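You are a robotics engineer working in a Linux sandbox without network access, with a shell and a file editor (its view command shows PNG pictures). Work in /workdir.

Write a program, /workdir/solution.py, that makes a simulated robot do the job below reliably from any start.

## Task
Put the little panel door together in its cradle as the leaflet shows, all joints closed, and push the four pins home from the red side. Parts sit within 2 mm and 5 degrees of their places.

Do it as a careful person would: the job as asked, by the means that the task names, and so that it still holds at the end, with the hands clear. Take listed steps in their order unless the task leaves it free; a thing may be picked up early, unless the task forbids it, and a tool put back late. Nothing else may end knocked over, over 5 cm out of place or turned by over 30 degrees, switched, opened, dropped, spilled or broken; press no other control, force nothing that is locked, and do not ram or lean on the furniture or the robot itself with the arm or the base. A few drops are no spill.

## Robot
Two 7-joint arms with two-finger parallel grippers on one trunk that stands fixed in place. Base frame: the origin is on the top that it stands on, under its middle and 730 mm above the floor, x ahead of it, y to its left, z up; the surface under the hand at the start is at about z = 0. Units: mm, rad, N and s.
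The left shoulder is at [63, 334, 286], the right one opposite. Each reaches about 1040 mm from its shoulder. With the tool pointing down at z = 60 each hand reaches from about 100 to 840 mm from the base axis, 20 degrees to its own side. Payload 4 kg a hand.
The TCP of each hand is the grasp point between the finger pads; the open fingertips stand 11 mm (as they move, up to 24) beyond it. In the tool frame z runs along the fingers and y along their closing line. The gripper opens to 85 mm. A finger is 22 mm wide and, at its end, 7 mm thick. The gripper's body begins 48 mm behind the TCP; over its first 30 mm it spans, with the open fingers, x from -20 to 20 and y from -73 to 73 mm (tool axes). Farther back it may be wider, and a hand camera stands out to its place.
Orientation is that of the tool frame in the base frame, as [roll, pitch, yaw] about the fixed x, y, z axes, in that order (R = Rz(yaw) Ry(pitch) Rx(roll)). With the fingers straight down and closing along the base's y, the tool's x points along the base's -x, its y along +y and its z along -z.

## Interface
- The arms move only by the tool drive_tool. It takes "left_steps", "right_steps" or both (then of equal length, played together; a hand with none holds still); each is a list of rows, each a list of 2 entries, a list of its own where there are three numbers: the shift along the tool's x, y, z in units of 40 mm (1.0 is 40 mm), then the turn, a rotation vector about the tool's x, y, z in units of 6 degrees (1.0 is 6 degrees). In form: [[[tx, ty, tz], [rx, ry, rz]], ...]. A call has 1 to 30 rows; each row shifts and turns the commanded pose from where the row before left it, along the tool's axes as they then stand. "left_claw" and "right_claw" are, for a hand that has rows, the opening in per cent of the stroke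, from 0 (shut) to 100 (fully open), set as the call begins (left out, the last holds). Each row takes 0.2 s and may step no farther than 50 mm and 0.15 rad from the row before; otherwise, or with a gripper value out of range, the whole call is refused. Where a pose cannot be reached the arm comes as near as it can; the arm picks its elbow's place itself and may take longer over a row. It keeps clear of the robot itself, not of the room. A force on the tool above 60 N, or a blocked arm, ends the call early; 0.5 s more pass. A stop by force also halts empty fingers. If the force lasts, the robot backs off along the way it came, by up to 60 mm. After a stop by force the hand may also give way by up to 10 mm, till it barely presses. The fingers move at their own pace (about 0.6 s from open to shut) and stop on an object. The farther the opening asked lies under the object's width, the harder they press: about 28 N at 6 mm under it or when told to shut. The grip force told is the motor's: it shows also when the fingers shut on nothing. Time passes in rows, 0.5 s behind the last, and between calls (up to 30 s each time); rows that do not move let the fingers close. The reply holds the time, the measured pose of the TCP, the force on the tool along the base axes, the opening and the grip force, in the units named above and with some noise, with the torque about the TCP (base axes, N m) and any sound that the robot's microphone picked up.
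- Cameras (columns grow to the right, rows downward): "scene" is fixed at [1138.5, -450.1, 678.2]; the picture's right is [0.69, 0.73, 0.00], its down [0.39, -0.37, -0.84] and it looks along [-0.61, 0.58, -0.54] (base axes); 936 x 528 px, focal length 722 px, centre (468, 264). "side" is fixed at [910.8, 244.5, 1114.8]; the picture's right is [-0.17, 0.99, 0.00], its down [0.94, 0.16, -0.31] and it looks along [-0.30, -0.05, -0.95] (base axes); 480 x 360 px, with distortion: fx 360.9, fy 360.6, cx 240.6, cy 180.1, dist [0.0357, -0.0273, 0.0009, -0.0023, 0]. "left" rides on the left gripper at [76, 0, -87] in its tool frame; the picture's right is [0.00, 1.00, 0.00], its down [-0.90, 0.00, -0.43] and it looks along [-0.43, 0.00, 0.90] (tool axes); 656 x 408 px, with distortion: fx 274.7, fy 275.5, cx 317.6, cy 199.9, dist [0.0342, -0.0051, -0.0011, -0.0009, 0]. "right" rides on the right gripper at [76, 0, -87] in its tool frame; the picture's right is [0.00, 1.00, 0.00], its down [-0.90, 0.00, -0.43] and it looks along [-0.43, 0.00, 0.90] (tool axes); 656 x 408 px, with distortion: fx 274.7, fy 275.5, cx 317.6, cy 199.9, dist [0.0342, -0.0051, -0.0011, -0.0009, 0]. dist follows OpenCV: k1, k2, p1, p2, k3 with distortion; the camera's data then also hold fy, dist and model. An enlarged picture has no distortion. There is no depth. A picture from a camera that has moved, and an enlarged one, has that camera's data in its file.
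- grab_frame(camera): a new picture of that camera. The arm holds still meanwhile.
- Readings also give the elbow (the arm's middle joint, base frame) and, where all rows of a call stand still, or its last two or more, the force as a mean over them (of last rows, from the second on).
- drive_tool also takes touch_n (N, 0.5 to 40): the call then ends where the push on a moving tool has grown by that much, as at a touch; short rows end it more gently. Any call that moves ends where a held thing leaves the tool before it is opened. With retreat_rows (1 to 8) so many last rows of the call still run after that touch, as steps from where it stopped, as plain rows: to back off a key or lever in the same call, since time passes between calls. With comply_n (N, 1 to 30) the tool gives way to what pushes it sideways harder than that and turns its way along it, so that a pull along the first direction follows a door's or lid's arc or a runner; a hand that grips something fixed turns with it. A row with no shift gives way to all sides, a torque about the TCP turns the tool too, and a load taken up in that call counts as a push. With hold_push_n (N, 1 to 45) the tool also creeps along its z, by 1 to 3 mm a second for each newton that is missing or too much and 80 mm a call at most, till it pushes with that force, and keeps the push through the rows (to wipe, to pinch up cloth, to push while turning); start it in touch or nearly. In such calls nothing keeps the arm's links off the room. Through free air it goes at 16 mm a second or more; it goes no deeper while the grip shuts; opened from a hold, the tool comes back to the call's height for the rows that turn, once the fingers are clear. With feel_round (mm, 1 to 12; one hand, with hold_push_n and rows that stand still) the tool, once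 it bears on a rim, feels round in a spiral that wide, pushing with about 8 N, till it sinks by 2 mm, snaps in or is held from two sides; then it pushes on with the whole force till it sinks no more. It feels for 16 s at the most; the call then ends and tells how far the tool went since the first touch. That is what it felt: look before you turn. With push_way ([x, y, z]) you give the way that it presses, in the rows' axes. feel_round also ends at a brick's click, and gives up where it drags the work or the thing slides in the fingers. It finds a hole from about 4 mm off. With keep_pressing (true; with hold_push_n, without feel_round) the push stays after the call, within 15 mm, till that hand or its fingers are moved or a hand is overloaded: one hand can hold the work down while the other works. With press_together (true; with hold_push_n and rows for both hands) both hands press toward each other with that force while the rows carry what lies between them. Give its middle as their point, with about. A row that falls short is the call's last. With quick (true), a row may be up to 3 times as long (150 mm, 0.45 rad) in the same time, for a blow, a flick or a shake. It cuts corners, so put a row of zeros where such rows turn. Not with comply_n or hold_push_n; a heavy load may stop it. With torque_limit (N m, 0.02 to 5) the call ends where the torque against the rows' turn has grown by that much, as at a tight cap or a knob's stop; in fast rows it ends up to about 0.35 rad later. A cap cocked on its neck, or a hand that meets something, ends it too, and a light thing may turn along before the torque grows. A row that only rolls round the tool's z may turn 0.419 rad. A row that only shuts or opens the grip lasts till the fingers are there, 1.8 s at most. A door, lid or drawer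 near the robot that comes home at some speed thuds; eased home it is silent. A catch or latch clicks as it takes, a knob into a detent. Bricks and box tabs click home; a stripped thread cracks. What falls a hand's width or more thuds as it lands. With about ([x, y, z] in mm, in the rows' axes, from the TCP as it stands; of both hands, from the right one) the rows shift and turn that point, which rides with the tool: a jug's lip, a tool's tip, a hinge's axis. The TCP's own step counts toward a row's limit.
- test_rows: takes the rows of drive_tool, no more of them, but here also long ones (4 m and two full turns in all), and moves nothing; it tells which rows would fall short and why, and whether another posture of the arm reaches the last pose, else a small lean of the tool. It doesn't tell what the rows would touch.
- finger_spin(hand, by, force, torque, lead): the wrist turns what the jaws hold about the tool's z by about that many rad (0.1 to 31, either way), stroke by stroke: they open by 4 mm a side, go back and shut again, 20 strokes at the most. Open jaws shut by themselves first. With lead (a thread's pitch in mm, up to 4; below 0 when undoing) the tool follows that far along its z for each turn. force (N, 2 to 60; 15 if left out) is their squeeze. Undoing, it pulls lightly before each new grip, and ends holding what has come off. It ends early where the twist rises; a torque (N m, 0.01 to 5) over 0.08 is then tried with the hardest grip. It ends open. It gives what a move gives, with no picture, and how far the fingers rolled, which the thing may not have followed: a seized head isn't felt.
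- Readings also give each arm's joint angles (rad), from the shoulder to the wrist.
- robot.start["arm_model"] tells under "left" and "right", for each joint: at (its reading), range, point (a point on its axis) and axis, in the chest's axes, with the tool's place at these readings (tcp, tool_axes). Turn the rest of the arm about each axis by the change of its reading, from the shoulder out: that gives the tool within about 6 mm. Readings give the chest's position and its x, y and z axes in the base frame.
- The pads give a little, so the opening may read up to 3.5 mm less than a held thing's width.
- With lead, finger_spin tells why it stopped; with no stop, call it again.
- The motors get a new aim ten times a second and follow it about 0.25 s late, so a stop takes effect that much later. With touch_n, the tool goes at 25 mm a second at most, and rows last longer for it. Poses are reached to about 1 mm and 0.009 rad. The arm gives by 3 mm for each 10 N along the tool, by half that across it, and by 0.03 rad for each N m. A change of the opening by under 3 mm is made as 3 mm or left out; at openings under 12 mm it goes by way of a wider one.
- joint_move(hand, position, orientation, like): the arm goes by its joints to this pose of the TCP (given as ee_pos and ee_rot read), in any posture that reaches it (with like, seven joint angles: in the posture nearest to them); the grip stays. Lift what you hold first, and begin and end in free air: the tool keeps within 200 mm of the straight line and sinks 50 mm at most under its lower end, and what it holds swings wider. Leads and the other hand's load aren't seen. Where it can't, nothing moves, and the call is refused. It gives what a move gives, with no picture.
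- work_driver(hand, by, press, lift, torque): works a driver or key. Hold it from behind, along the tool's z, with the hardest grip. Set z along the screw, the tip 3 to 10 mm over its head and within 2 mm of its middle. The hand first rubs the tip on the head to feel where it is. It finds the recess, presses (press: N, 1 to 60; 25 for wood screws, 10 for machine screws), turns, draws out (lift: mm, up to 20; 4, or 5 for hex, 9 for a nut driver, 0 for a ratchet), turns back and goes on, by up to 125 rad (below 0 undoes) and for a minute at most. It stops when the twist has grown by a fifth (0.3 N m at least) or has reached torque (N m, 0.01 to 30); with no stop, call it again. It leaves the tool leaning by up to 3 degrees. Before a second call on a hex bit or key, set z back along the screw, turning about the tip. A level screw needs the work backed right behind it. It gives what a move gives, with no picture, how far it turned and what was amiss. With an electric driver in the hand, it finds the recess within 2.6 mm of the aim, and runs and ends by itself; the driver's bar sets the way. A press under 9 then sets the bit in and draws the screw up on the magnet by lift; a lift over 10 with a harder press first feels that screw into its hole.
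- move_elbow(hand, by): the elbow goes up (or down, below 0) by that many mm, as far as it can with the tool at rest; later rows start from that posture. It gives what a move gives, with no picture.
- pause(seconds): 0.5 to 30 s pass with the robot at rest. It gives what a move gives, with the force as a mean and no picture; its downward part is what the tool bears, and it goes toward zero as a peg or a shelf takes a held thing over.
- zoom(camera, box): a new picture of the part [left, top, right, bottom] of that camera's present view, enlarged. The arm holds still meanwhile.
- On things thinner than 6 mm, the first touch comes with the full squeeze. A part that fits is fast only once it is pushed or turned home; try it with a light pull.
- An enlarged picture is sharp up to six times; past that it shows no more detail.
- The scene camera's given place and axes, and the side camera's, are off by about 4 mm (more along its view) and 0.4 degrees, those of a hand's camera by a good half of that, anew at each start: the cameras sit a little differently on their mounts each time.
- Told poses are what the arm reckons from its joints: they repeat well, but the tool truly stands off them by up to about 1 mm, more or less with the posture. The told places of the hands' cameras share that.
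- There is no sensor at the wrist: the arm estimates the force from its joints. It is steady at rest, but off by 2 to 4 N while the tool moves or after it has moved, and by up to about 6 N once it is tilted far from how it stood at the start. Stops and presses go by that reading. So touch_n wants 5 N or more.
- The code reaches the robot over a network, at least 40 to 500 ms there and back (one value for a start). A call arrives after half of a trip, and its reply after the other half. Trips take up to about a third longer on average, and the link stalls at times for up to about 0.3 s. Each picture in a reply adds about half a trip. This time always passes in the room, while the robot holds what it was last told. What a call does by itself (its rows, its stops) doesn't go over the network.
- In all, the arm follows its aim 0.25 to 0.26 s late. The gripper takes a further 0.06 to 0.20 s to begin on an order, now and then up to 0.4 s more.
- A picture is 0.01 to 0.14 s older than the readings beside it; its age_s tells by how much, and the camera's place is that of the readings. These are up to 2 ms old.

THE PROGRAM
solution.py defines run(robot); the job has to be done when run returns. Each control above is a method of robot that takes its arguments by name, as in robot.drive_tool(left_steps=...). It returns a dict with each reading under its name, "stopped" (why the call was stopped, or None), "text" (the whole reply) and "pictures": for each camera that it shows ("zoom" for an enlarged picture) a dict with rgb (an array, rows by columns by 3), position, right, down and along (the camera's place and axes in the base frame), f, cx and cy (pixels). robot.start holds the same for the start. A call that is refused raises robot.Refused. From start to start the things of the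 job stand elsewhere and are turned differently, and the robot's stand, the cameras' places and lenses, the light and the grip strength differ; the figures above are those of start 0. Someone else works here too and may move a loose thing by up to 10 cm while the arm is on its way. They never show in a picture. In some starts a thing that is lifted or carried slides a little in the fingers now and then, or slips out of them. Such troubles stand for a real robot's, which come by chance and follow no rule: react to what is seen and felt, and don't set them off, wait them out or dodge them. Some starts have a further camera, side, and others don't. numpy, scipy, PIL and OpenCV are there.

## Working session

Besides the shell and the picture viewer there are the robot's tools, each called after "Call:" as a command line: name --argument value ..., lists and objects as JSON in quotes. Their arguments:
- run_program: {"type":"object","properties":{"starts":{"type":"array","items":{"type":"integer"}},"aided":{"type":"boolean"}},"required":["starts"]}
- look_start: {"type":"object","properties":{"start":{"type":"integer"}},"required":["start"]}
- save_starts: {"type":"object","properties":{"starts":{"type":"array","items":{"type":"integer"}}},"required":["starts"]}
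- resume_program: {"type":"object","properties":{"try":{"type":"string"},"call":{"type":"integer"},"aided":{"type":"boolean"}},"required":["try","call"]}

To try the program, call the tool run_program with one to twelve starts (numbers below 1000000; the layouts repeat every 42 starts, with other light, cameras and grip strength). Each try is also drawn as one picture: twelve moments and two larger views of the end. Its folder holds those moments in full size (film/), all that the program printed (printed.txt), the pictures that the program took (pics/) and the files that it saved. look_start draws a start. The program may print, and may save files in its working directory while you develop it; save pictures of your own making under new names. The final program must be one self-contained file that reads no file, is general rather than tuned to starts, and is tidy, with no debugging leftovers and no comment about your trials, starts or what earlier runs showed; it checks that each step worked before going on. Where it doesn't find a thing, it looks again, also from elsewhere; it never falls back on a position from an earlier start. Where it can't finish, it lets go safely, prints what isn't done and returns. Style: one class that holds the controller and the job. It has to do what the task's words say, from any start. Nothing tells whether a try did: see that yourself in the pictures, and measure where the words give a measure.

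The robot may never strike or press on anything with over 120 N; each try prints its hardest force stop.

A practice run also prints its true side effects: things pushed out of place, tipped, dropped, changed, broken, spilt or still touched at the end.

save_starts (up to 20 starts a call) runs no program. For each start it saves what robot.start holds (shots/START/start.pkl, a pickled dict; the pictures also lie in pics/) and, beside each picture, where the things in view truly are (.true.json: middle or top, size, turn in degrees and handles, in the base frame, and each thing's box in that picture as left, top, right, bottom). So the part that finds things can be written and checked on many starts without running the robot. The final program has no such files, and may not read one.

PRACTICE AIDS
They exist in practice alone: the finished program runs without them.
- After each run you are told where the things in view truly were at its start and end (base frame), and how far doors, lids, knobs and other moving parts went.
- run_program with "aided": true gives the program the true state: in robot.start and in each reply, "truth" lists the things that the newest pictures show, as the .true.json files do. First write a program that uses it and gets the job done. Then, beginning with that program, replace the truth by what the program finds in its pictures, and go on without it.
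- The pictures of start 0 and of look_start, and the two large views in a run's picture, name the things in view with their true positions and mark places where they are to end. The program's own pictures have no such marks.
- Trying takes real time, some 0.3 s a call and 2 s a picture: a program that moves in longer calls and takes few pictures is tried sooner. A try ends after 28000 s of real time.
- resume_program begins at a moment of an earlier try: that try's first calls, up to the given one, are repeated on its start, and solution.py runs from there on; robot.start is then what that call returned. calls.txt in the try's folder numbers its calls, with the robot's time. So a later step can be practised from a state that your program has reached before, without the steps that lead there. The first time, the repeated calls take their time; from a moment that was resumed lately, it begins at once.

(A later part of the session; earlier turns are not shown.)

```bash
cd /workdir && cat dev/a_geom.py dev/b_shapes.py
```

```text
"""Assembles the little panel door in its cradle and pins it from the red side.

Lengths are in mm, angles in rad, poses are 4 x 4 matrices in the robot's base frame.
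"""
from collections import Counter
from itertools import chain, combinations, islice, product
from types import SimpleNamespace as Record

import cv2
import numpy as np
from scipy.sparse.csgraph import dijkstra
from scipy.spatial import ConvexHull
from scipy.spatial.transform import Rotation

X, Y, Z = np.eye(3)
DEG = np.pi / 180
HANDS = ("left", "right")


# ---------------------------------------------------------------- poses

def unit(v):
    v = np.asarray(v, float)
    return v / np.maximum(np.linalg.norm(v, axis=-1, keepdims=True), 1e-12)


def turn(rotvec):
    return Rotation.from_rotvec(rotvec).as_matrix()


def turn_of(R):
    return Rotation.from_matrix(R).as_rotvec()


def pose(R=None, p=(0, 0, 0)):
    R = np.eye(3) if R is None else np.asarray(R, float)
    p = np.asarray(p, float)
    T = np.zeros(np.broadcast_shapes(R.shape[:-2], p.shape[:-1]) + (4, 4))
    T[..., :3, :3], T[..., :3, 3], T[..., 3, 3] = R, p, 1
    return T


def inverse(T):
    R = np.swapaxes(T[..., :3, :3], -1, -2)
    return pose(R, -(R @ T[..., :3, 3:])[..., 0])


def apply(T, points):
    return np.asarray(points, float) @ np.swapaxes(T[..., :3, :3], -1, -2) + (
        T[:3, 3] if T.ndim == 2 else T[..., None, :3, 3])


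def trued(T):
    """T with the rounding errors of its rotation taken out."""
    return pose(Rotation.from_matrix(T[:3, :3]).as_matrix(), T[:3, 3])


def shifted(T, v):
    return pose(T[..., :3, :3], T[..., :3, 3] + v)


def frame(z, y):
    """The rotation with this z axis and with its y axis as near to y as it can be."""
    z = unit(z)
    x = unit(np.cross(y, z))
    return np.stack(np.broadcast_arrays(x, np.cross(z, x), z), -1)


def between(A, B, share):
    """The poses at these shares of the straight way from A to B."""
    share = np.asarray(share, float)[..., None]
    R = A[:3, :3] @ turn(share * turn_of(A[:3, :3].T @ B[:3, :3]))
    return pose(R, A[:3, 3] + share * (B[:3, 3] - A[:3, 3]))


def apart(A, B):
    """The distance and the angle between two poses."""
    return np.linalg.norm(A[:3, 3] - B[:3, 3]), np.linalg.norm(turn_of(A[:3, :3].T @ B[:3, :3]))


def wrap(angle):
    return (angle + np.pi) % (2 * np.pi) - np.pi


def pointing_down(yaw):
    """The tool's orientation with the fingers straight down and the camera looking toward yaw."""
    return axis_turn(Z, yaw) @ np.diag([-1.0, 1, -1])


def among(item, items):
    return any(item is other for other in items)


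# ---------------------------------------------------------------- arm kinematics

def axis_turn(axis, angle):
    K = np.cross(np.eye(3), axis)
    angle = np.asarray(angle, float)[..., None, None]
    return np.eye(3) + np.sin(angle) * K + (1 - np.cos(angle)) * (K @ K)


def arm_from_model(model, chest):
    """The arm's axes with all joints at zero, in the base frame."""
    points, axes = np.array(model["point"], float), unit(model["axis"])
    tool = pose(np.array(model["tool_axes"]).T, model["tcp"])
    for i, angle in enumerate(model["at"]):
        R = axis_turn(axes[i], -angle)
        back = pose(R, points[i] - R @ points[i])
        points[i + 1:], axes[i + 1:], tool = apply(back, points[i + 1:]), axes[i + 1:] @ R.T, back @ tool
    points, axes, tool = apply(chest, points), axes @ chest[:3, :3].T, chest @ tool
    tool[:3, :3] = Rotation.from_matrix(tool[:3, :3]).as_matrix()
    return Record(points=points, axes=axes, tool=tool, limits=np.array(model["range"], float),
                  signs=np.sign(axes[:, 1] + axes[:, 2]), shoulder=np.r_[points[0, :2], points[1, 2]],
                  upper=points[3, 2] - points[1, 2], fore=points[5, 2] - points[3, 2],
                  hand=tool[2, 3] - points[5, 2])


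def forward(arm, q):
    """The tool's pose, and a point on each joint's axis with that axis, at joint angles q."""
    q = np.asarray(q, float)
    T = pose(p=np.zeros(q.shape[:-1] + (3,)))
    points, axes = [], []
    for i in range(7):
        points.append(T[..., :3, :3] @ arm.points[i] + T[..., :3, 3])
        axes.append(T[..., :3, :3] @ arm.axes[i])
        R = axis_turn(arm.axes[i], q[..., i])
        T = T @ pose(R, arm.points[i] - R @ arm.points[i])
    return T @ arm.tool, np.stack(points, -2), np.stack(axes, -2)


def postures(arm, T, swivel):
    """Joint angles that bring the tool about to T, the elbow swung from its highest place by swivel.

    Returns them with the room that is left to the nearest joint limit, below 0 if out of reach.
    """
    swivel = np.asarray(swivel, float)[..., None]
    line = T[..., :3, 3] - arm.hand * T[..., :3, 2] - arm.shoulder
    reach = np.linalg.norm(line, axis=-1, keepdims=True)
    way = line / reach
    lean = np.clip((reach ** 2 + arm.upper ** 2 - arm.fore ** 2) / (2 * reach * arm.upper), -1, 1)
    side = unit(np.cross(Z, way))
    out = np.cos(swivel) * np.cross(way, side) + np.sin(swivel) * side
    upper = lean * way + np.sqrt(1 - lean ** 2) * out
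    fore = unit(line - arm.upper * upper)
    heading = np.arctan2(upper[..., 1], upper[..., 0])
    flip = np.where(np.abs(wrap(heading - np.arctan2(way[..., 1], way[..., 0]))) > np.pi / 2, -1, 1)
    a1, a2 = wrap(heading + (flip < 0) * np.pi), flip * np.arccos(np.clip(upper[..., 2], -1, 1))
    R = axis_turn(Z, a1) @ axis_turn(Y, a2)
    v = (fore[..., None, :] @ R)[..., 0, :]
    a3, a4 = np.arctan2(v[..., 1], v[..., 0]), np.arccos(np.clip(v[..., 2], -1, 1))
    W = np.swapaxes(R @ axis_turn(Z, a3) @ axis_turn(Y, a4), -1, -2) @ T[..., :3, :3] @ arm.tool[:3, :3].T
    flip = np.where(W[..., 0, 2] < -0.5 * np.abs(W[..., 1, 2]), -1, 1)
    a5 = np.arctan2(flip * W[..., 1, 2], flip * W[..., 0, 2])
    a6 = flip * np.arccos(np.clip(W[..., 2, 2], -1, 1))
    a7 = np.arctan2(flip * W[..., 2, 1], -flip * W[..., 2, 0])
    q = np.stack(np.broadcast_arrays(a1, a2, a3, a4, a5, a6, a7), -1) * arm.signs
    room = np.minimum(q - arm.limits[:, 0], arm.limits[:, 1] - q).min(-1)
    return q, np.minimum(room, (arm.upper + arm.fore - reach[..., 0]) / 50)


def track(arm, q, T, rounds=4):
    """The joint angles nearest to q that put the tool at T."""
    q = np.array(q, float)
    for _ in range(rounds):
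        now, points, axes = forward(arm, q)
        J = np.r_[np.cross(axes, now[:3, 3] - points).T / 300, axes.T]
        error = np.r_[(T[:3, 3] - now[:3, 3]) / 300, turn_of(T[:3, :3] @ now[:3, :3].T)]
        q += J.T @ np.linalg.solve(J @ J.T + 1e-4 * np.eye(6), error)
    return q


# ---------------------------------------------------------------- boxes and clearance
# A box is a 4 x 4 pose whose last row holds its half sizes.

def span(v):
    return (-v, v) if np.isscalar(v) else v


def box(x, y, z):
    ends = np.array([span(x), span(y), span(z)], float)
    B = pose(p=ends.mean(1))
    B[3, :3] = np.abs(ends[:, 1] - ends[:, 0]) / 2
    return B


def bar(a, b, across, half_x, half_y):
    """A box from a to b, its y axis toward across."""
    a, b = np.asarray(a, float), np.asarray(b, float)
    B = pose(frame(b - a, across), (a + b) / 2)
    B[..., 3, 0], B[..., 3, 1], B[..., 3, 2] = half_x, half_y, np.linalg.norm(b - a, axis=-1) / 2
    return B


def placed(T, boxes):
    rigid = boxes.copy()
    rigid[..., 3, :3] = 0
    moved = T[..., None, :, :] @ rigid
    moved[..., 3, :3] = boxes[..., 3, :3]
    return moved


def grown(boxes, margin):
    boxes = np.array(boxes)
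    boxes[..., 3, :3] += margin
    return boxes


def separation(A, B):
    """The widest gap along a separating axis for pairs of boxes, below 0 where they overlap."""
    a, b = A[:, 3, :3], B[:, 3, :3]
    R = np.swapaxes(A[:, :3, :3], 1, 2) @ B[:, :3, :3]
    t = np.einsum("nij,ni->nj", A[:, :3, :3], B[:, :3, 3] - A[:, :3, 3])
    S = np.abs(R)
    gap = np.maximum((np.abs(t) - a - np.einsum("nij,nj->ni", S, b)).max(1),
                     (np.abs(np.einsum("nij,ni->nj", R, t)) - b - np.einsum("nij,ni->nj", S, a)).max(1))
    u, v = [1, 2, 0], [2, 0, 1]
    length = np.sqrt(np.maximum(1 - R ** 2, 0))
    cross = (np.abs(t[:, v, None] * R[:, u] - t[:, u, None] * R[:, v]) - a[:, u, None] * S[:, v]
             - a[:, v, None] * S[:, u] - b[:, None, u] * S[:, :, v] - b[:, None, v] * S[:, :, u])
    return np.maximum(gap, np.where(length > 0.05, cross / np.maximum(length, 0.05), -1e9).max((1, 2)))


def clearance(moving, fixed, cap=25.0):
    """For each set of boxes in moving (..., n, 4, 4), its least gap to the fixed boxes, at most cap."""
    flat = moving.reshape(-1, 4, 4)
    gaps = np.full(len(flat), float(cap))
    middles, size = flat[:, :3, 3].copy(), np.linalg.norm(flat[:, 3, :3], axis=1)
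    if len(flat):
        low, high = (middles - size[:, None]).min(0), (middles + size[:, None]).max(0)
        fixed = fixed[separation(fixed, np.broadcast_to(box(*zip(low, high)), fixed.shape)) < cap]
    for B in fixed:
        outside = np.maximum(np.abs((middles - B[:3, 3]) @ B[:3, :3]) - B[3, :3], 0)
        near = np.nonzero(np.einsum("nc,nc->n", outside, outside) < (size + np.maximum(gaps, 0.01)) ** 2)[0]
        if len(near):
            gaps[near] = np.minimum(gaps[near], separation(flat[near], np.broadcast_to(B, (len(near), 4, 4))))
    return gaps.reshape(moving.shape[:-2]).min(-1)


# ---------------------------------------------------------------- the robot's body

def fingertip(opening):
    """How far the fingertips stand beyond the TCP."""
    return np.sqrt(57 ** 2 - (opening / 2 - 6) ** 2) - 33


def finger_boxes(opening):
    w, tip = opening / 2, fingertip(opening)
    boxes = []
    for s in (-1, 1):
        knee = (0, s * (56 + 0.22 * w), -65 - 0.54 * w)
        boxes += [box(11, (s * w, s * (w + 7)), (tip - 38, tip)),
                  box(8, (s * (w + 7), s * (w + 13.5)), (tip - 40, tip - 7)),
                  box(15, (s * (w + 1.5), s * (w + 34)), (tip - 58, tip - 38)),
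                  bar((0, s * (w + 7.5), tip - 48), (0, s * 13, -86), Y, 19.5, 6),
                  bar((0, s * (w + 27), tip - 48), knee, Y, 15, 8),
                  bar((0, s * 30, -88), np.array(knee) + (0, s * 6, -4), Y, 15, 9)]
    return np.array(boxes)


HAND_BODY = grown([box(15, 42, (-104, -49)), box(36, 36, (-146, -102)), box((-57, -30), 18, (-121, -83)),
                   box((64, 100), 17, (-118, -83)), box((36, 70), 8, (-129, -104)),
                   box((36, 80), 42, (-166, -140)), box(41, 41, (-355, -146))], 3)
NO_BOXES = np.zeros((0, 4, 4))
ROOM = np.array([box(3000, 3000, (-200, 0)), box(75, 75, (0, 140)), box((-150, 35), 45, (140, 900)),
                 box((5, 115), (275, 385), (0, 350)), box((5, 115), (-385, -275), (0, 350))])


def wall(start, way, distance, height=2000):
    """A box over all that lies farther than distance from start, that way."""
    return bar(start + distance * way, start + (distance + 500) * way, Z, 2000, height)


def hand_boxes(opening):
    return np.concatenate([finger_boxes(opening), HAND_BODY])


def link_boxes(arm, q):
    """Boxes round the forearm and the outer half of the upper arm."""
    _, points, axes = forward(arm, q)
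    ends = points[..., 2:4, :], points[..., [3, 5], :]
    way = unit(ends[1] - ends[0])
    return bar(ends[0] - 45 * way, ends[1] + 45 * way, axes[..., 3:4, :], 54, 54)


# ---------------------------------------------------------------- the things of the job

def block(x, y, z):
    return np.array(list(product(span(x), span(y), span(z))), float)


def mirrored(points, axis):
    return [points, points * (1 - 2 * axis)]


def circle(centre, radius, normal, corners=10):
    u = np.roll(normal, 1)
    angle = np.arange(corners)[:, None] * 2 * np.pi / corners
    return np.array(centre) + radius * (np.cos(angle) * u + np.sin(angle) * np.cross(normal, u))


def patch(x, y, z):
    return block(x, y, (z, z))[[0, 2, 6, 4]]


def planes_of(pieces):
    """The face planes of convex pieces, padded to one length."""
    planes = [np.unique(np.round(ConvexHull(points).equations, 6) + 0.0, axis=0) for points in pieces]
    most = max(map(len, planes))
    return np.array([np.r_[p, np.tile([0, 0, 0, -1.0], (most - len(p), 1))] for p in planes])


def inside(planes, points):
    return ((planes[..., :3] @ points.T + planes[..., 3:]).max(1) < 1e-4).any(0)


def edges_of(points, planes):
    on = np.abs(points @ planes[:, :3].T + planes[:, 3]) < 1e-3
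    for i, j in zip(*np.nonzero(np.triu(on.T.astype(int) @ on, 1) > 1)):
        ends = points[on[:, i] & on[:, j]]
        along = ends @ np.cross(planes[i, :3], planes[j, :3])
        if np.ptp(along) > 1e-3:
            yield ends[along.argmin()], ends[along.argmax()], planes[i, :3], planes[j, :3]


def face_spots(pieces, planes, count):
    """Points spread evenly over the outer faces, as rows of place, normal and the piece's number."""
    rng = np.random.default_rng(0)
    hulls = [ConvexHull(points) for points in pieces]
    corners = np.concatenate([hull.points[hull.simplices] for hull in hulls])
    tags = np.concatenate([np.c_[hull.equations[:, :3], np.full(len(hull.simplices), i)]
                           for i, hull in enumerate(hulls)])
    area = np.linalg.norm(np.cross(corners[:, 1] - corners[:, 0], corners[:, 2] - corners[:, 0]), axis=1)
    chosen = rng.choice(len(area), 5 * count, p=area / area.sum())
    points = np.einsum("nk,nkc->nc", rng.dirichlet((1.5, 1.5, 1.5), len(chosen)), corners[chosen])
    free = ~np.any([inside(planes, points + reach * tags[chosen, :3]) for reach in (0.5, 7)], axis=0)
    return np.c_[points, tags[chosen]][free][:count]


def shape(pieces, colours, boxes, marks=(), same=(), step=7.0, smooth=False):
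    """A thing's model: convex pieces with their colours, outlines marked on them, and coarse boxes.

    same lists the turns, in half turns, that leave the thing as it was.
    """
    planes = planes_of(pieces)
    edges = [edge for points, own in zip(pieces, planes) for edge in edges_of(points, own)]
    edges += [(a, b, normal, normal) for line, normal in marks for a, b in zip(line, np.roll(line, 1, 0))]
    samples = []
    for a, b, n1, n2 in edges:
        length = np.linalg.norm(b - a)
        count = max(1, round(length / np.clip(length / 5, step / 2, step)))
        points = a + (np.arange(count)[:, None] + 0.5) / count * (b - a)
        filled = np.ones(count)
        if n1 is not n2:
            u, v = 0.1 * np.linalg.pinv(np.array([n1, n2])).T
            filled = np.sum([inside(planes, points + s * u + t * v) for s, t in product((-1, 1), repeat=2)], 0)
        samples += [np.r_[p, unit(b - a), n1, n2, length / count, f == 1] for p, f in zip(points, filled) if f % 2]
    samples, spots = np.array(samples), face_spots(pieces, planes, 150)
    colours = np.array(colours + colours[-1:] * (len(pieces) - len(colours)))
    corners = np.concatenate(pieces)
    return Record(planes=planes, points=samples[:, :3], along=samples[:, 3:6], span=samples[:, 12],
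                  normals=samples[:, 6:12].reshape(-1, 2, 3), convex=samples[:, 13] > 0, smooth=smooth,
                  spots=spots[:, :3], spot_normals=spots[:, 3:6], spot_colours=colours[spots[:, 6].astype(int)],
                  boxes=np.array(boxes), radius=np.linalg.norm(corners, axis=1).max(), corners=corners,
                  same=[pose()] + [pose(turn(np.pi * axis)) for axis in same])


OAK, BEECH, GREY, RED, WALNUT, PAPER, PLAIN = range(7)
BASE_TOP, BOARD_TOP = 40.0, 9.0
MORTISE_PITCH, RAIL_BODY, RAIL_END = 117.0, 59.0, 83.0
PIN_END, PIN_NECK = 26.0, -2.0


def cradle_shape():
    def fence(sign, top):
        return np.r_[block(85, (sign * 9.35, sign * 23.35), (40, top - 3)),
                     block(85, (sign * 12.3, sign * 23.35), (top, top))]
    stop = np.r_[block((135.6, 149.7), 20, (40, 51)), block((138.6, 149.7), 20, (54, 54))]
    return shape([block(150, 70, (0, 40)), fence(1, 64), fence(-1, 54), *mirrored(stop, X)], [BEECH],
                 [box(150, 70, (0, 40)), box(85, (9.4, 23.4), (40, 64)), box(85, (-23.4, -9.4), (40, 54)),
                  box((135.6, 150), 20, (40, 54)), box((-150, -135.6), 20, (40, 54))],
                 marks=[(patch(130, (-65, -45), 40), Z)], step=10)


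def stile_shape():
    pieces = [block(135, 9, (-18, -10)), *mirrored(block(135, (3.05, 9), (-10, 18)), Y),
              *mirrored(block((127, 135), 3.05, (-10, 18)), X), *mirrored(block((10.1, 107), 3.05, (-10, 10.3)), X)]
    holes = [(circle((x * MORTISE_PITCH, 9 * y, 6), 4.1, y * Y), y * Y) for x, y in product((-1, 1), repeat=2)]
    return shape(pieces, [OAK], [box(135, 9, 18)], marks=holes, same=[Z], step=9)


def rail_shape(end):
    tenon = np.r_[block(9.85, 2.8, (RAIL_BODY, RAIL_END - 3)), block(7.5, 1.8, (RAIL_END, RAIL_END))]
    pieces = [*mirrored(block(18, (3.05, 9), RAIL_BODY), Y), block((-18 if end else -10, 10), 3.05, RAIL_BODY),
              *mirrored(tenon, Z)]
    holes = [(circle((0, 2.8 * y, 71 * z), 4.4, y * Y), y * Y) for y, z in product((-1, 1), repeat=2)]
    return shape(pieces, [OAK], [box(18, 9, RAIL_BODY), box(9.9, 2.8, RAIL_END)], marks=holes if end else (),
                 same=[X] if end else [X, Y, Z], step=7)


def panel_shape():
    pieces = [np.r_[block(47.5, 2.6, 62.5), block(45.6, 1.3, 66.5)],
              np.r_[block(36.5, 2.6, 55.5), block(24.6, 6.9, 43.6)]]
    return shape(pieces, [WALNUT], [box(47.5, 2.6, 66.5), box(31, 7, 50)], same=[X, Y, Z], step=8)


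def pin_shape():
    def lathe(*profile):
        return np.concatenate([circle((0, 0, z), r, Z, 20) for z, r in profile])
    head = lathe((PIN_NECK, 7.1), (PIN_NECK + 0.5, 7.55), (PIN_END - 1.2, 7.55), (PIN_END, 6.5))
    shaft = lathe((-PIN_END, 1.9), (-19.5, 3.8), (PIN_NECK, 3.8))
    return shape([head, shaft], [RED, PLAIN], [box(7, 7, (PIN_NECK, PIN_END)), box(3.5, 3.5, (-PIN_END, PIN_NECK))],
                 same=[k / 12 * Z for k in range(1, 24)], step=4, smooth=True)


PANEL_STANDS, PANEL_IN_STAND = ((40, -5, 0), (-40, -100, 0)), pose(p=78.5 * Z)


def rail_board_shape():
    pieces = [block(125, 155, (0, 9)), block(110, (81, 109), (9, 35))]
    boxes = [box(125, 155, (0, 9)), box(110, (81, 109), (9, 35))]
    for at in PANEL_STANDS:
        pieces += [p + at for p in [block(55, 14, (9, 21)), *mirrored(block((40, 55), 14, (21, 49)), X)]]
        boxes += list(placed(pose(p=at), np.array([box(55, 14, (9, 21)), box((40, 55), 14, (21, 49)),
                                                   box((-55, -40), 14, (21, 49))])))
    slots = [(patch((x - 10.3, x + 10.3), (91.7, 98.3), 35), Z) for x in (-80, 0, 80)]
    return shape(pieces, [GREY, BEECH], boxes, marks=slots, step=12)


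def stile_board_shape():
    holes = [(circle((-75, y, 35), 3.8, Z, 8), Z) for y in (-105, -35, 35, 105)]
    return shape([block(125, 155, (0, 9)), block((-88, -62), 125, (9, 35))], [GREY, BEECH],
                 [box(125, 155, (0, 9)), box((-88, -62), 125, (9, 35))], marks=holes, step=12)


def leaflet_shape():
    foot, top = np.array((0, -96, 1)), np.array((0, 55, 263))
    sheet = pose(frame(np.cross(X, top - foot), top - foot), foot)
    cells = [(apply(sheet, patch((x, x + 102), (y, y + 133), 0.5)), sheet[:3, 2])
             for x, y in ((-204, 6), (0, 6), (-102, 139), (102, 139), (102, 6))]
    return shape([apply(sheet, block(210, (0, 302), 0.5))], [PAPER],
                 [bar(foot, top, Y, 210, 3), box(210, 96, (0, 2)), box(140, (20, 96), (0, 200))], marks=cells, step=16)


SHAPES = {"cradle": cradle_shape(), "stile": stile_shape(), "end rail": rail_shape(True),
          "centre rail": rail_shape(False), "panel": panel_shape(), "pin": pin_shape(),
          "rail board": rail_board_shape(), "stile board": stile_board_shape(), "leaflet": leaflet_shape()}


def thing(kind, T):
    return Record(kind=kind, shape=SHAPES[kind], T=T, out=None)


def family(kind):
    return kind.split()[-1]


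def boxes_of(things):
    return np.concatenate([placed(t.T, t.shape.boxes) for t in things] + [NO_BOXES])
```

```bash
cd /workdir && cat dev/g_plan.py dev/d_grasp.py dev/ld.py
```

```text
    # ------------------------------------------------------------ planning

    def placed_parts(self):
        return [place.part for step in self.steps for place in step if place.part]

    def loose_parts(self):
        return [t for t in self.things if t.kind in GRASPS and not among(t, self.placed_parts())]

    def stop_at(self, place):
        """A place in the door as the end of a leg: the bottom stile's goes by the cradle, the others by that stile."""
        first = self.steps[0][0]
        door = self.cradle.T if place is first or not first.part else first.part.T @ inverse(first.T)
        return stop_on(door @ place.T, door[:3, :3] @ place.out * (place.depth + HOVER), place=place)

    def blockers(self, place):
        """The loose parts that lie in the place or in the way into it."""
        stop = self.stop_at(place)
        way = placed(shifted(stop.T, np.linspace(0, 0.7, 3)[:, None] * stop.out), SHAPES[place.kind].boxes)
        return [part for part in self.loose_parts() if not self.in_hand(part) and clearance(way, boxes_of([part])).min() < -1.5]

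    def access(self, hand, part, stop, other=None, crowd=NO_BOXES):
        """For each grasp, the best tool pose to take the part at this stop or to leave it there, and its cost.

        The part comes or goes along the vector stop.out; the open hand comes or goes along its own axis.
        Given the access at the leg's other end, only the grasps that are best there are weighed.
        """
        table = other.table if other else GRASPS[part.kind]
        costs = other.total if other else table.cost
        wanted = np.argsort(costs)[:min(150 if other and not stop.place else len(costs), np.isfinite(costs).sum())]
        fixed = np.concatenate([self.obstacles(hand, part), crowd])
        poses = (stop.T @ np.array(part.shape.same))[None] @ table.G[wanted, None]
        wrist = poses[..., :3, 3] - self.arms[hand].hand * poses[..., :3, 2]
        possible = (wrist[..., 2] > 50) & (poses[..., 2, 2] < (0.6 if stop.aloft else 0.1))
        possible &= np.linalg.norm(wrist - self.arms[hand].shoulder, axis=-1) < self.arms[hand].upper + self.arms[hand].fore
        cost, posture = np.full(poses.shape[:2], np.inf), np.zeros(poses.shape[:2] + (7,))
        for width in np.unique(table.width[wanted]):
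            i, j = np.nonzero(possible & (table.width[wanted] == width)[:, None])
            shut, wide = hand_boxes(width), hand_boxes(width + 7)
            room = np.full(len(i), 12.0)
            for boxes, back, share, slack in ((wide[[0, 6]], 0, 0, 0), (wide, 0, 0, 0), (shut, 0, 0, 0), (wide, 30, 0, 1),
                                              (wide, 65, 0, 2), (wide, BACK, 0, 12), (shut, 0, 0.3, 0),
                                              (shut, 0, 0.65, 1), (shut, 0, 1, 2)):
                if len(i):
                    tool = shifted(poses[i, j] @ pose(p=-back * Z), share * stop.out)
                    room = np.minimum(room, clearance(placed(tool, boxes), fixed, 12 + slack) - slack)
                    i, j, room = (a[room > self.least_room] for a in (i, j, room))
            if len(i):
                at, drawn_back = poses[i, j], pose(p=-BACK * (table is not PRESSES) * Z)
                posture[i, j], cost[i, j] = self.reach(hand, np.stack([at, at @ drawn_back, shifted(at, stop.out)], 1), fixed)
                cost[i, j] += 4 * np.exp((0.8 - room) / 1.5) + 0.1 * (12 - room) + self.blindness(hand, stop, at)
                for tool in self.failed[hand]:
                    cost[i, j] += 4 * (np.linalg.norm(apply(at, [0 * Z, -60 * Z, 60 * X]) - apply(tool, [0 * Z, -60 * Z, 60 * X]),
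                                                      axis=-1).max(-1) < 25)
        best = (np.arange(len(wanted)), cost.argmin(1))
        found = Record(hand=hand, stop=stop, table=table, cost=np.full(len(costs), np.inf), tool=np.zeros((len(costs), 4, 4)),
                       q=np.zeros((len(costs), 7)))
        found.cost[wanted], found.tool[wanted], found.q[wanted] = cost[best], poses[best], posture[best]
        found.total = table.cost + found.cost
        return found

    def blindness(self, hand, stop, tools):
        """The cost of tool poses from which the camera cannot see the part's leading end go in."""
        if not stop.place:
            return 0.0
        if stop.place.kind in ("stile", "panel"):
            return 1.5 * (1 + tools[:, 2, 2])
        tip = apply(stop.T, (0, 0, -PIN_END if stop.place.kind == "pin" else -RAIL_END))
        p = apply(inverse(tools @ self.mount[hand]), [tip, tip - 30 * unit(stop.out)])
        off = np.abs(np.arctan2(p[..., 1], p[..., 2]) + 5 * DEG) / DEG
        return np.clip((off[:, 0] - 22) / 10, 0, 3) + np.clip((off[:, 1] - 32) / 4, 0, 6)

    @np.errstate(invalid="ignore")
    def leg(self, part, take, put):
        """The best grasp for one hand's move of the part from one stop to the next."""
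        k = (take.total + put.cost).argmin()
        ends = [Record(**vars(end.stop), tool=end.tool[k], q=end.q[k]) for end in (take, put)]
        return Record(part=part, hand=take.hand, cost=take.total[k] + put.cost[k], take=ends[0], put=ends[1],
                      width=take.table.width[k], terms=(take.total[k] - take.cost[k], take.cost[k], put.cost[k]))

    def stop_of(self, part):
        """Where the part lies, with the way along which it lifts clear of what is round it."""
        if part.out is not None:
            return stop_on(part.T, part.out)
        fixed = self.screens(part)
        upright = max((s * part.T[:3, k] for k in range(3) for s in (1, -1)), key=lambda axis: axis[2])
        ways = [upright if part.kind == "panel" else Z] + [unit(Z + lean * turn(k * np.pi / 4 * Z) @ X)
                                                           for lean in (0.3, 0.8) for k in range(8)]
        here, rise = clearance(boxes_of([part]), fixed), np.arange(4, 200, 6.0)
        options = []
        for way in ways:
            gaps = clearance(placed(shifted(part.T, rise[:, None] * way), part.shape.boxes), fixed)
            end = next(iter(np.nonzero((gaps > 15) & (rise > 50))[0]), len(rise) - 1)
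            options.append((max(min(here, 0) - gaps[:end + 1].min() - 1, 0), rise[end] * way))
        snag, out = min(options, key=lambda option: option[0])
        tall = np.ptp(part.shape.corners @ part.T[2, :3]) > 90
        return stop_on(part.T, out + tall * SAG * Z, snag=snag)

    def takes(self, part):
        """Each hand's access to the part where it lies."""
        stop = self.stop_of(part)
        return [self.access(hand, part, stop) for hand in HANDS]

    def rests(self, part, tipped=False, others=0):
        """For each way to lay the part on a board or its rack, the roomiest stop, or so many other free ones."""
        form, length, rng = part.shape, X if part.kind == "stile" else Z, np.random.default_rng(0)
        for at in PANEL_STANDS if part.kind == "panel" and not (tipped or others) else ():
            T = self.boards[1].T @ pose(p=at) @ PANEL_IN_STAND
            if clearance(placed(T, form.boxes), self.screens(part, self.boards[1])) > 0:
                yield stop_on(T, 75 * Z)
        levels = (0,) if part.kind == "pin" or tipped else (0, 1)
        for board, level, (up, tip), yaw in product(self.boards, levels, RESTS_ON[part.kind], np.arange(12) * 30 * DEG):
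            R, under = turn(yaw * Z) @ frame(up, length).T, board.shape.boxes[level]
            slack = under[3, :2] - 12 - 15 * tipped - 0.45 * form.radius * np.abs(R @ length)[:2]
            if slack.min() < 0 or bool(tip) != tipped:
                continue
            spots = list(product(*(np.linspace(-s, s, 1 + int(s / 10)) for s in slack), [under[3, 2]]))
            poses = board.T @ pose(R, under[:3, 3] + spots - (form.corners @ R[2]).min() * Z)
            around = np.concatenate([self.screens(part, board), boxes_of([board])[level + 1:]])
            room = clearance(placed(poses, form.boxes), around, 60)
            free = np.nonzero(room > 10)[0]
            best = free[np.argsort(0.04 * np.linalg.norm(poses[free, :3, 3], axis=1) - room[free])]
            edge = pose(p=(-18 * np.sign(tip), -9, 0))
            for i in rng.permutation(best[1:])[:others] if others else best[:1]:
                yield stop_on(poses[i] @ edge @ pose(turn(tip * DEG * Z)) @ inverse(edge), 55 * Z, after=poses[i])

    def meetings(self, part):
        """Stops in the air where one hand can pass a stile to the other."""
        for ahead, yaw, roll in product((480, 600), np.arange(6) * 30 * DEG, np.arange(8) * 45 * DEG):
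            if part.kind == "stile":
                yield stop_on(pose(turn(yaw * Z) @ turn(roll * X), (ahead, 0, 370)), Z, aloft=True)

    def detours(self, part, takes, puts, stops):
        """Plans in two legs by way of one of the stops."""
        for stop in stops:
            lying = stop_on(stop.after, stop.out, aloft=stop.aloft)
            seconds = [self.leg(part, self.access(put.hand, part, lying, put), put) for put in puts]
            for second, take in product(sorted(seconds, key=lambda leg: leg.cost)[:2], takes):
                if np.isfinite(second.cost) and not (stop.aloft and take.hand == second.hand):
                    crowd = NO_BOXES
                    if stop.aloft:
                        crowd = grown(np.concatenate([
                            placed(second.take.tool @ pose(p=-np.arange(0, BACK + 1, 50)[:, None] * Z),
                                   hand_boxes(second.width + 45)).reshape(-1, 4, 4),
                            link_boxes(self.arms[second.hand], second.take.q)]), 15)
                    yield [self.leg(part, take, self.access(take.hand, part, stop, take, crowd)), second]

    def present_hold(self, hand):
        """The access to a part that the hand holds already."""
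        hold, free = self.held[hand], np.zeros(1)
        return Record(hand=hand, stop=stop_on(hold.part.T, Z), cost=free, total=free,
                      tool=self.tool(hand)[None], q=self.joints(hand)[None],
                      table=Record(G=inverse(hold.in_tool)[None], width=np.array([hold.width]), cost=free))

    def plan(self, places):
        """The cheapest legs that bring a part to one of the places, or None."""
        def cost(legs):
            return sum(leg.cost + 2 for leg in legs) + 3 * legs[0].take.snag

        def stops_for(part):
            return [self.stop_at(place) for place in places
                    if place.kind == part.kind and all(other is part for other in self.blockers(place))]

        for self.least_room in ROOMS:
            takes = [(self.held[hand].part, [self.present_hold(hand)]) for hand in HANDS if self.held[hand]]
            takes = takes or [(part, self.takes(part)) for part in self.loose_parts() if stops_for(part)]
            plans = [[self.leg(part, take, self.access(take.hand, part, stop, take))] for part, options in takes
                     for take, stop in product(options, stops_for(part))]
            for limit, ways, *more in ((11, self.rests), (30, self.meetings), (22, self.rests, True),
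                                       (30, self.rests, False, 4), (30, self.rests, True, 4)):
                for part, options in takes:
                    options = [take for take in options if np.isfinite(take.cost).any()]
                    if options and min(map(cost, plans), default=np.inf) > limit:
                        puts = [self.access(hand, part, stop) for hand, stop in product(HANDS, stops_for(part))]
                        plans += self.detours(part, options, puts, ways(part, *more))
            if np.isfinite(min(map(cost, plans), default=np.inf)):
                return min(plans, key=cost)
        return None

    def plan_aside(self, part, takes):
        """The cheapest leg that lays the part on a board, as a list of one, or None."""
        legs = [self.leg(part, take, self.access(take.hand, part, stop, take))
                for take, stop in product(takes, self.rests(part))]
        legs = [leg for leg in legs if np.isfinite(leg.cost)]
        return sorted(legs, key=lambda leg: leg.cost + apart(leg.put.T, part.T)[0] / 100)[:1]


# ---------------------------------------------------------------- grasps and places

def grasps_on(closing, width, along, face, tips, enough, toll=0.0):
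    """Grasps that close along an axis on a pair of faces, as rows of (pose, width, cost).

    face and tips give the faces' extent and the fingertips' places, along and across; enough is the
    area of pad on the face that makes a full grip.
    """
    axes = np.array([along, np.cross(closing, along)])
    pad = np.array(list(product(np.arange(0.5, 38), np.arange(-10.5, 11))))
    low, high = np.array([span(face[0]), span(face[1])]).T
    for angle, tip in product(np.arange(24) * 15 * DEG, product(*tips)):
        c, s = np.cos(angle), np.sin(angle)
        touch = tip - pad @ np.array([(c, s), (-s, c)])
        touch = touch[((touch > low) & (touch < high)).all(1)]
        if len(touch) > 0.4 * enough:
            way = (c, s) @ axes
            cost = toll + 4 * max(1 - len(touch) / enough, 0) + abs(touch[:, 0].mean() - (low + high)[0] / 2) / 40
            for sign in (1, -1):
                yield pose(frame(way, sign * closing), tip @ axes - fingertip(width) * way), width, cost


def grasp_table(kind, *sets):
    """The grasps that leave the open hand clear of the part, without those that its symmetry repeats."""
    form, rows, seen = SHAPES[kind], [], set()
    for G, width, cost in (row for rows_of_set in sets for row in rows_of_set):
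        key = min(tuple(np.round(S @ G + 1e-3, 1).ravel() + 0.0) for S in form.same[::len(form.same) // 12 * 6 or 1])
        if key not in seen:
            seen.add(key)
            rows.append((G, width, cost))
    G, width, cost = map(np.array, zip(*rows))
    free = clearance(placed(G, HAND_BODY), form.boxes) > 3
    for each in np.unique(width):
        free[width == each] &= clearance(placed(G[width == each], finger_boxes(each + 7)), form.boxes) > 1.5
    return Record(G=G[free], width=width[free], cost=cost[free])


def rail_grasps(kind):
    places = (-45, -30, -15, 0, 15, 30, 45)
    return grasp_table(kind, grasps_on(X, 36, Z, (RAIL_BODY, 9), (places, (-6, -3, 0, 3, 6)), 270),
                       grasps_on(Y, 18, Z, (RAIL_BODY, 18), (places, (-12, -5, 5, 12)), 400),
                       *(grasps_on(X, 19.7, Z, ((s * 61, s * 80)[::s], 2.8), ((s * 64, s * 73), (-5, 0, 5)), 100, toll=7)
                         for s in (-1, 1)))


GRASPS = {
    "stile": grasp_table("stile", grasps_on(Y, 18, X, (135, 18), ((-60, -25, 0, 25, 60), (-8, -5, -2, 2, 5, 8)), 400),
                         grasps_on(Y, 18, X, (135, 18), ((-115, -90, 90, 115), (-2, 2)), 400, toll=5),
                         grasps_on(Y, 18, X, (135, 18), ((-25, 0, 25), (-11, 11)), 250, toll=5),
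                         grasps_on(Z, 36, X, (135, 9), ((-60, 0, 60), (-6, -2, 2, 6)), 300)),
    "end rail": rail_grasps("end rail"), "centre rail": rail_grasps("centre rail"),
    "panel": grasp_table("panel", grasps_on(Y, 13.8, X, (24.6, 43.6), ((-10, 0, 10), (-28, -18, 0, 18, 28)), 480)),
    "pin": grasp_table("pin", grasps_on(Y, 15, Z, ((PIN_NECK, PIN_END), 1),
                                        ((2, 6, 10, 14, 18), (-10, -5, -3, -1, 1, 3, 5, 10)), 40),
                       grasps_on(Z, 52, X, (2, 2), ((-5, 0, 5), (-5, 0, 5)), 16, toll=6))}


def presses():
    """The tool's poses, in a pin's frame, that set the shut fingers' tip, edge or side on the pin's head."""
    G, cost = [], []
    for angle, sign in product((0, 30, 45, 60, 75, 90), (1, -1)):
        way = turn(angle * DEG * Y) @ -Z
        tip = PIN_END * Z - 11 * (angle > 0) * np.cross(way, Y) + 6 * (angle == 90) * way
        G.append(pose(frame(way, sign * Y), tip - fingertip(0) * way))
        cost.append(float(angle == 90))
    return Record(G=np.array(G), width=np.zeros(len(G)), cost=np.array(cost))


PRESSES = presses()
SCOOP_OPENING, PANEL_LENGTH = 50.0, 133.0
PANEL_ENDS = np.array([same @ pose(p=(0, -1.3, -PANEL_LENGTH / 2)) for same in SHAPES["panel"].same])


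def scooping(path, slope, roll, bite):
    """The tool's poses that set a fingertip bite mm under a flat panel's end, tip the panel up and go down over it.

    path holds the end's poses as it is first pushed along, with z across the panel and y up. In the last pose
    the panel's foot lies in the plane on which the fingers close.
    """
    share, foot = np.linspace(0, 1, 22)[:, None], pose(p=PANEL_LENGTH * Z)
    tipped = path[-1] @ foot @ pose(turn((58 * DEG + np.arcsin(path[-1, 2, 2])) * share * X)) @ inverse(foot)
    pad = np.r_[path[:1] @ pose(turn(slope * X), -7 * Z), path @ pose(turn(slope * X), 3 * Z),
                tipped @ pose(turn((slope + (13 * DEG - slope) * share) * X), (3 + 10 * share ** 2) * Z)]
    pad = np.r_[pad, pad[-1] @ pose(p=np.linspace(0, 37 - bite, 5)[1:, None] * Z)]
    return pad @ pose(turn(roll * Z), (0, SCOOP_OPENING / 2, bite - fingertip(SCOOP_OPENING)))


# The side that is up where a part is laid down, and the angle from which it is left to fall on that side.
RESTS_ON = {"stile": [(Z, 0), (-Z, 0), (Y, 0)], "end rail": [(Y, 0), (X, 0), (-X, 0), (Y, 48), (Y, -48)],
            "centre rail": [(Y, 0), (X, 0), (Y, 48)], "panel": [], "pin": [(Y, 0)]}


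def stop_on(T, out, place=None, aloft=False, after=None, snag=0.0):
    """An end of a part's move, at T, with the vector along which the part leaves it or comes to it.

    It is a place in the door, a meeting aloft, or else a spot where the part lies, or falls over to after.
    snag tells how far the part has to push others aside to leave.
    """
    return Record(T=T, out=out, place=place, aloft=aloft, after=T if after is None else after, snag=snag)


def slot(name, kind, p, R=None, out=Z, depth=24.0, yields=False):
    """A part's place in the cradle's frame, entered from depth mm away toward out.

    Where something yields to a miss, the force does not tell of one.
    """
    return Record(name=name, kind=kind, T=pose(R, p), out=out, depth=depth, yields=yields, part=None)


def job_steps():
    """The leaflet's steps, each with the places that it fills."""
    sides = ((-1, "first"), (1, "second"))
    return [[slot("bottom stile", "stile", (0, 0, 58))],
            [slot("centre rail", "centre rail", (0, 0, 135))]
            + [slot(f"{name} end rail", "end rail", (s * MORTISE_PITCH, 0, 135), turn(np.pi * (s > 0) * Z))
               for s, name in sides],
            [slot(f"{name} panel", "panel", (s * MORTISE_PITCH / 2, 0, 134.8), depth=126) for s, name in sides],
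            [slot("top stile", "stile", (0, 0, 212), turn(np.pi * X), yields=True)],
            *([slot(f"{name} {level} pin", "pin", (s * MORTISE_PITCH, -9 + PIN_NECK, z), frame(-Y, Z), -Y)
               for s, name in sides] for level, z in (("lower", 64), ("upper", 206)))]
import sys, pickle
sys.path.insert(0, '/workdir')
from solution import *
import solution
def load(p): return pickle.load(open(p, 'rb'))
solution.log=lambda *a: print(*map(solution._fmt,a)); log=solution.log
def job_at(path,start=None):
    import re
    s=int(re.search(r'start(\d+)',path)[1]); ck=load(path)
    j=DoorJob(Record(start=load(f'/workdir/shots/{s%42 if start is None else start}/start.pkl')))
    steps=j.steps
    vars(j).update(ck)
    for t in j.things: t.shape=SHAPES[t.kind]
    return j
def show(legs):
    return [(l.hand,l.part.kind,l.put.place and l.put.place.name,np.array(l.terms),l.width,l.take.tool[:3,2],l.put.tool[:3,2]) for l in legs or []]
_load=load
def _fix(x):
    if isinstance(x,Record) and hasattr(x,'rgb') and not hasattr(x,'cast'): x.cast=np.float32([0,0,0])
    elif isinstance(x,(list,tuple)):
        for y in x: _fix(y)
    return x
def load(p): return _fix(_load(p))
_job_at=job_at
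def job_at(path,start=None):
    j=_job_at(path,start)
    return j
```

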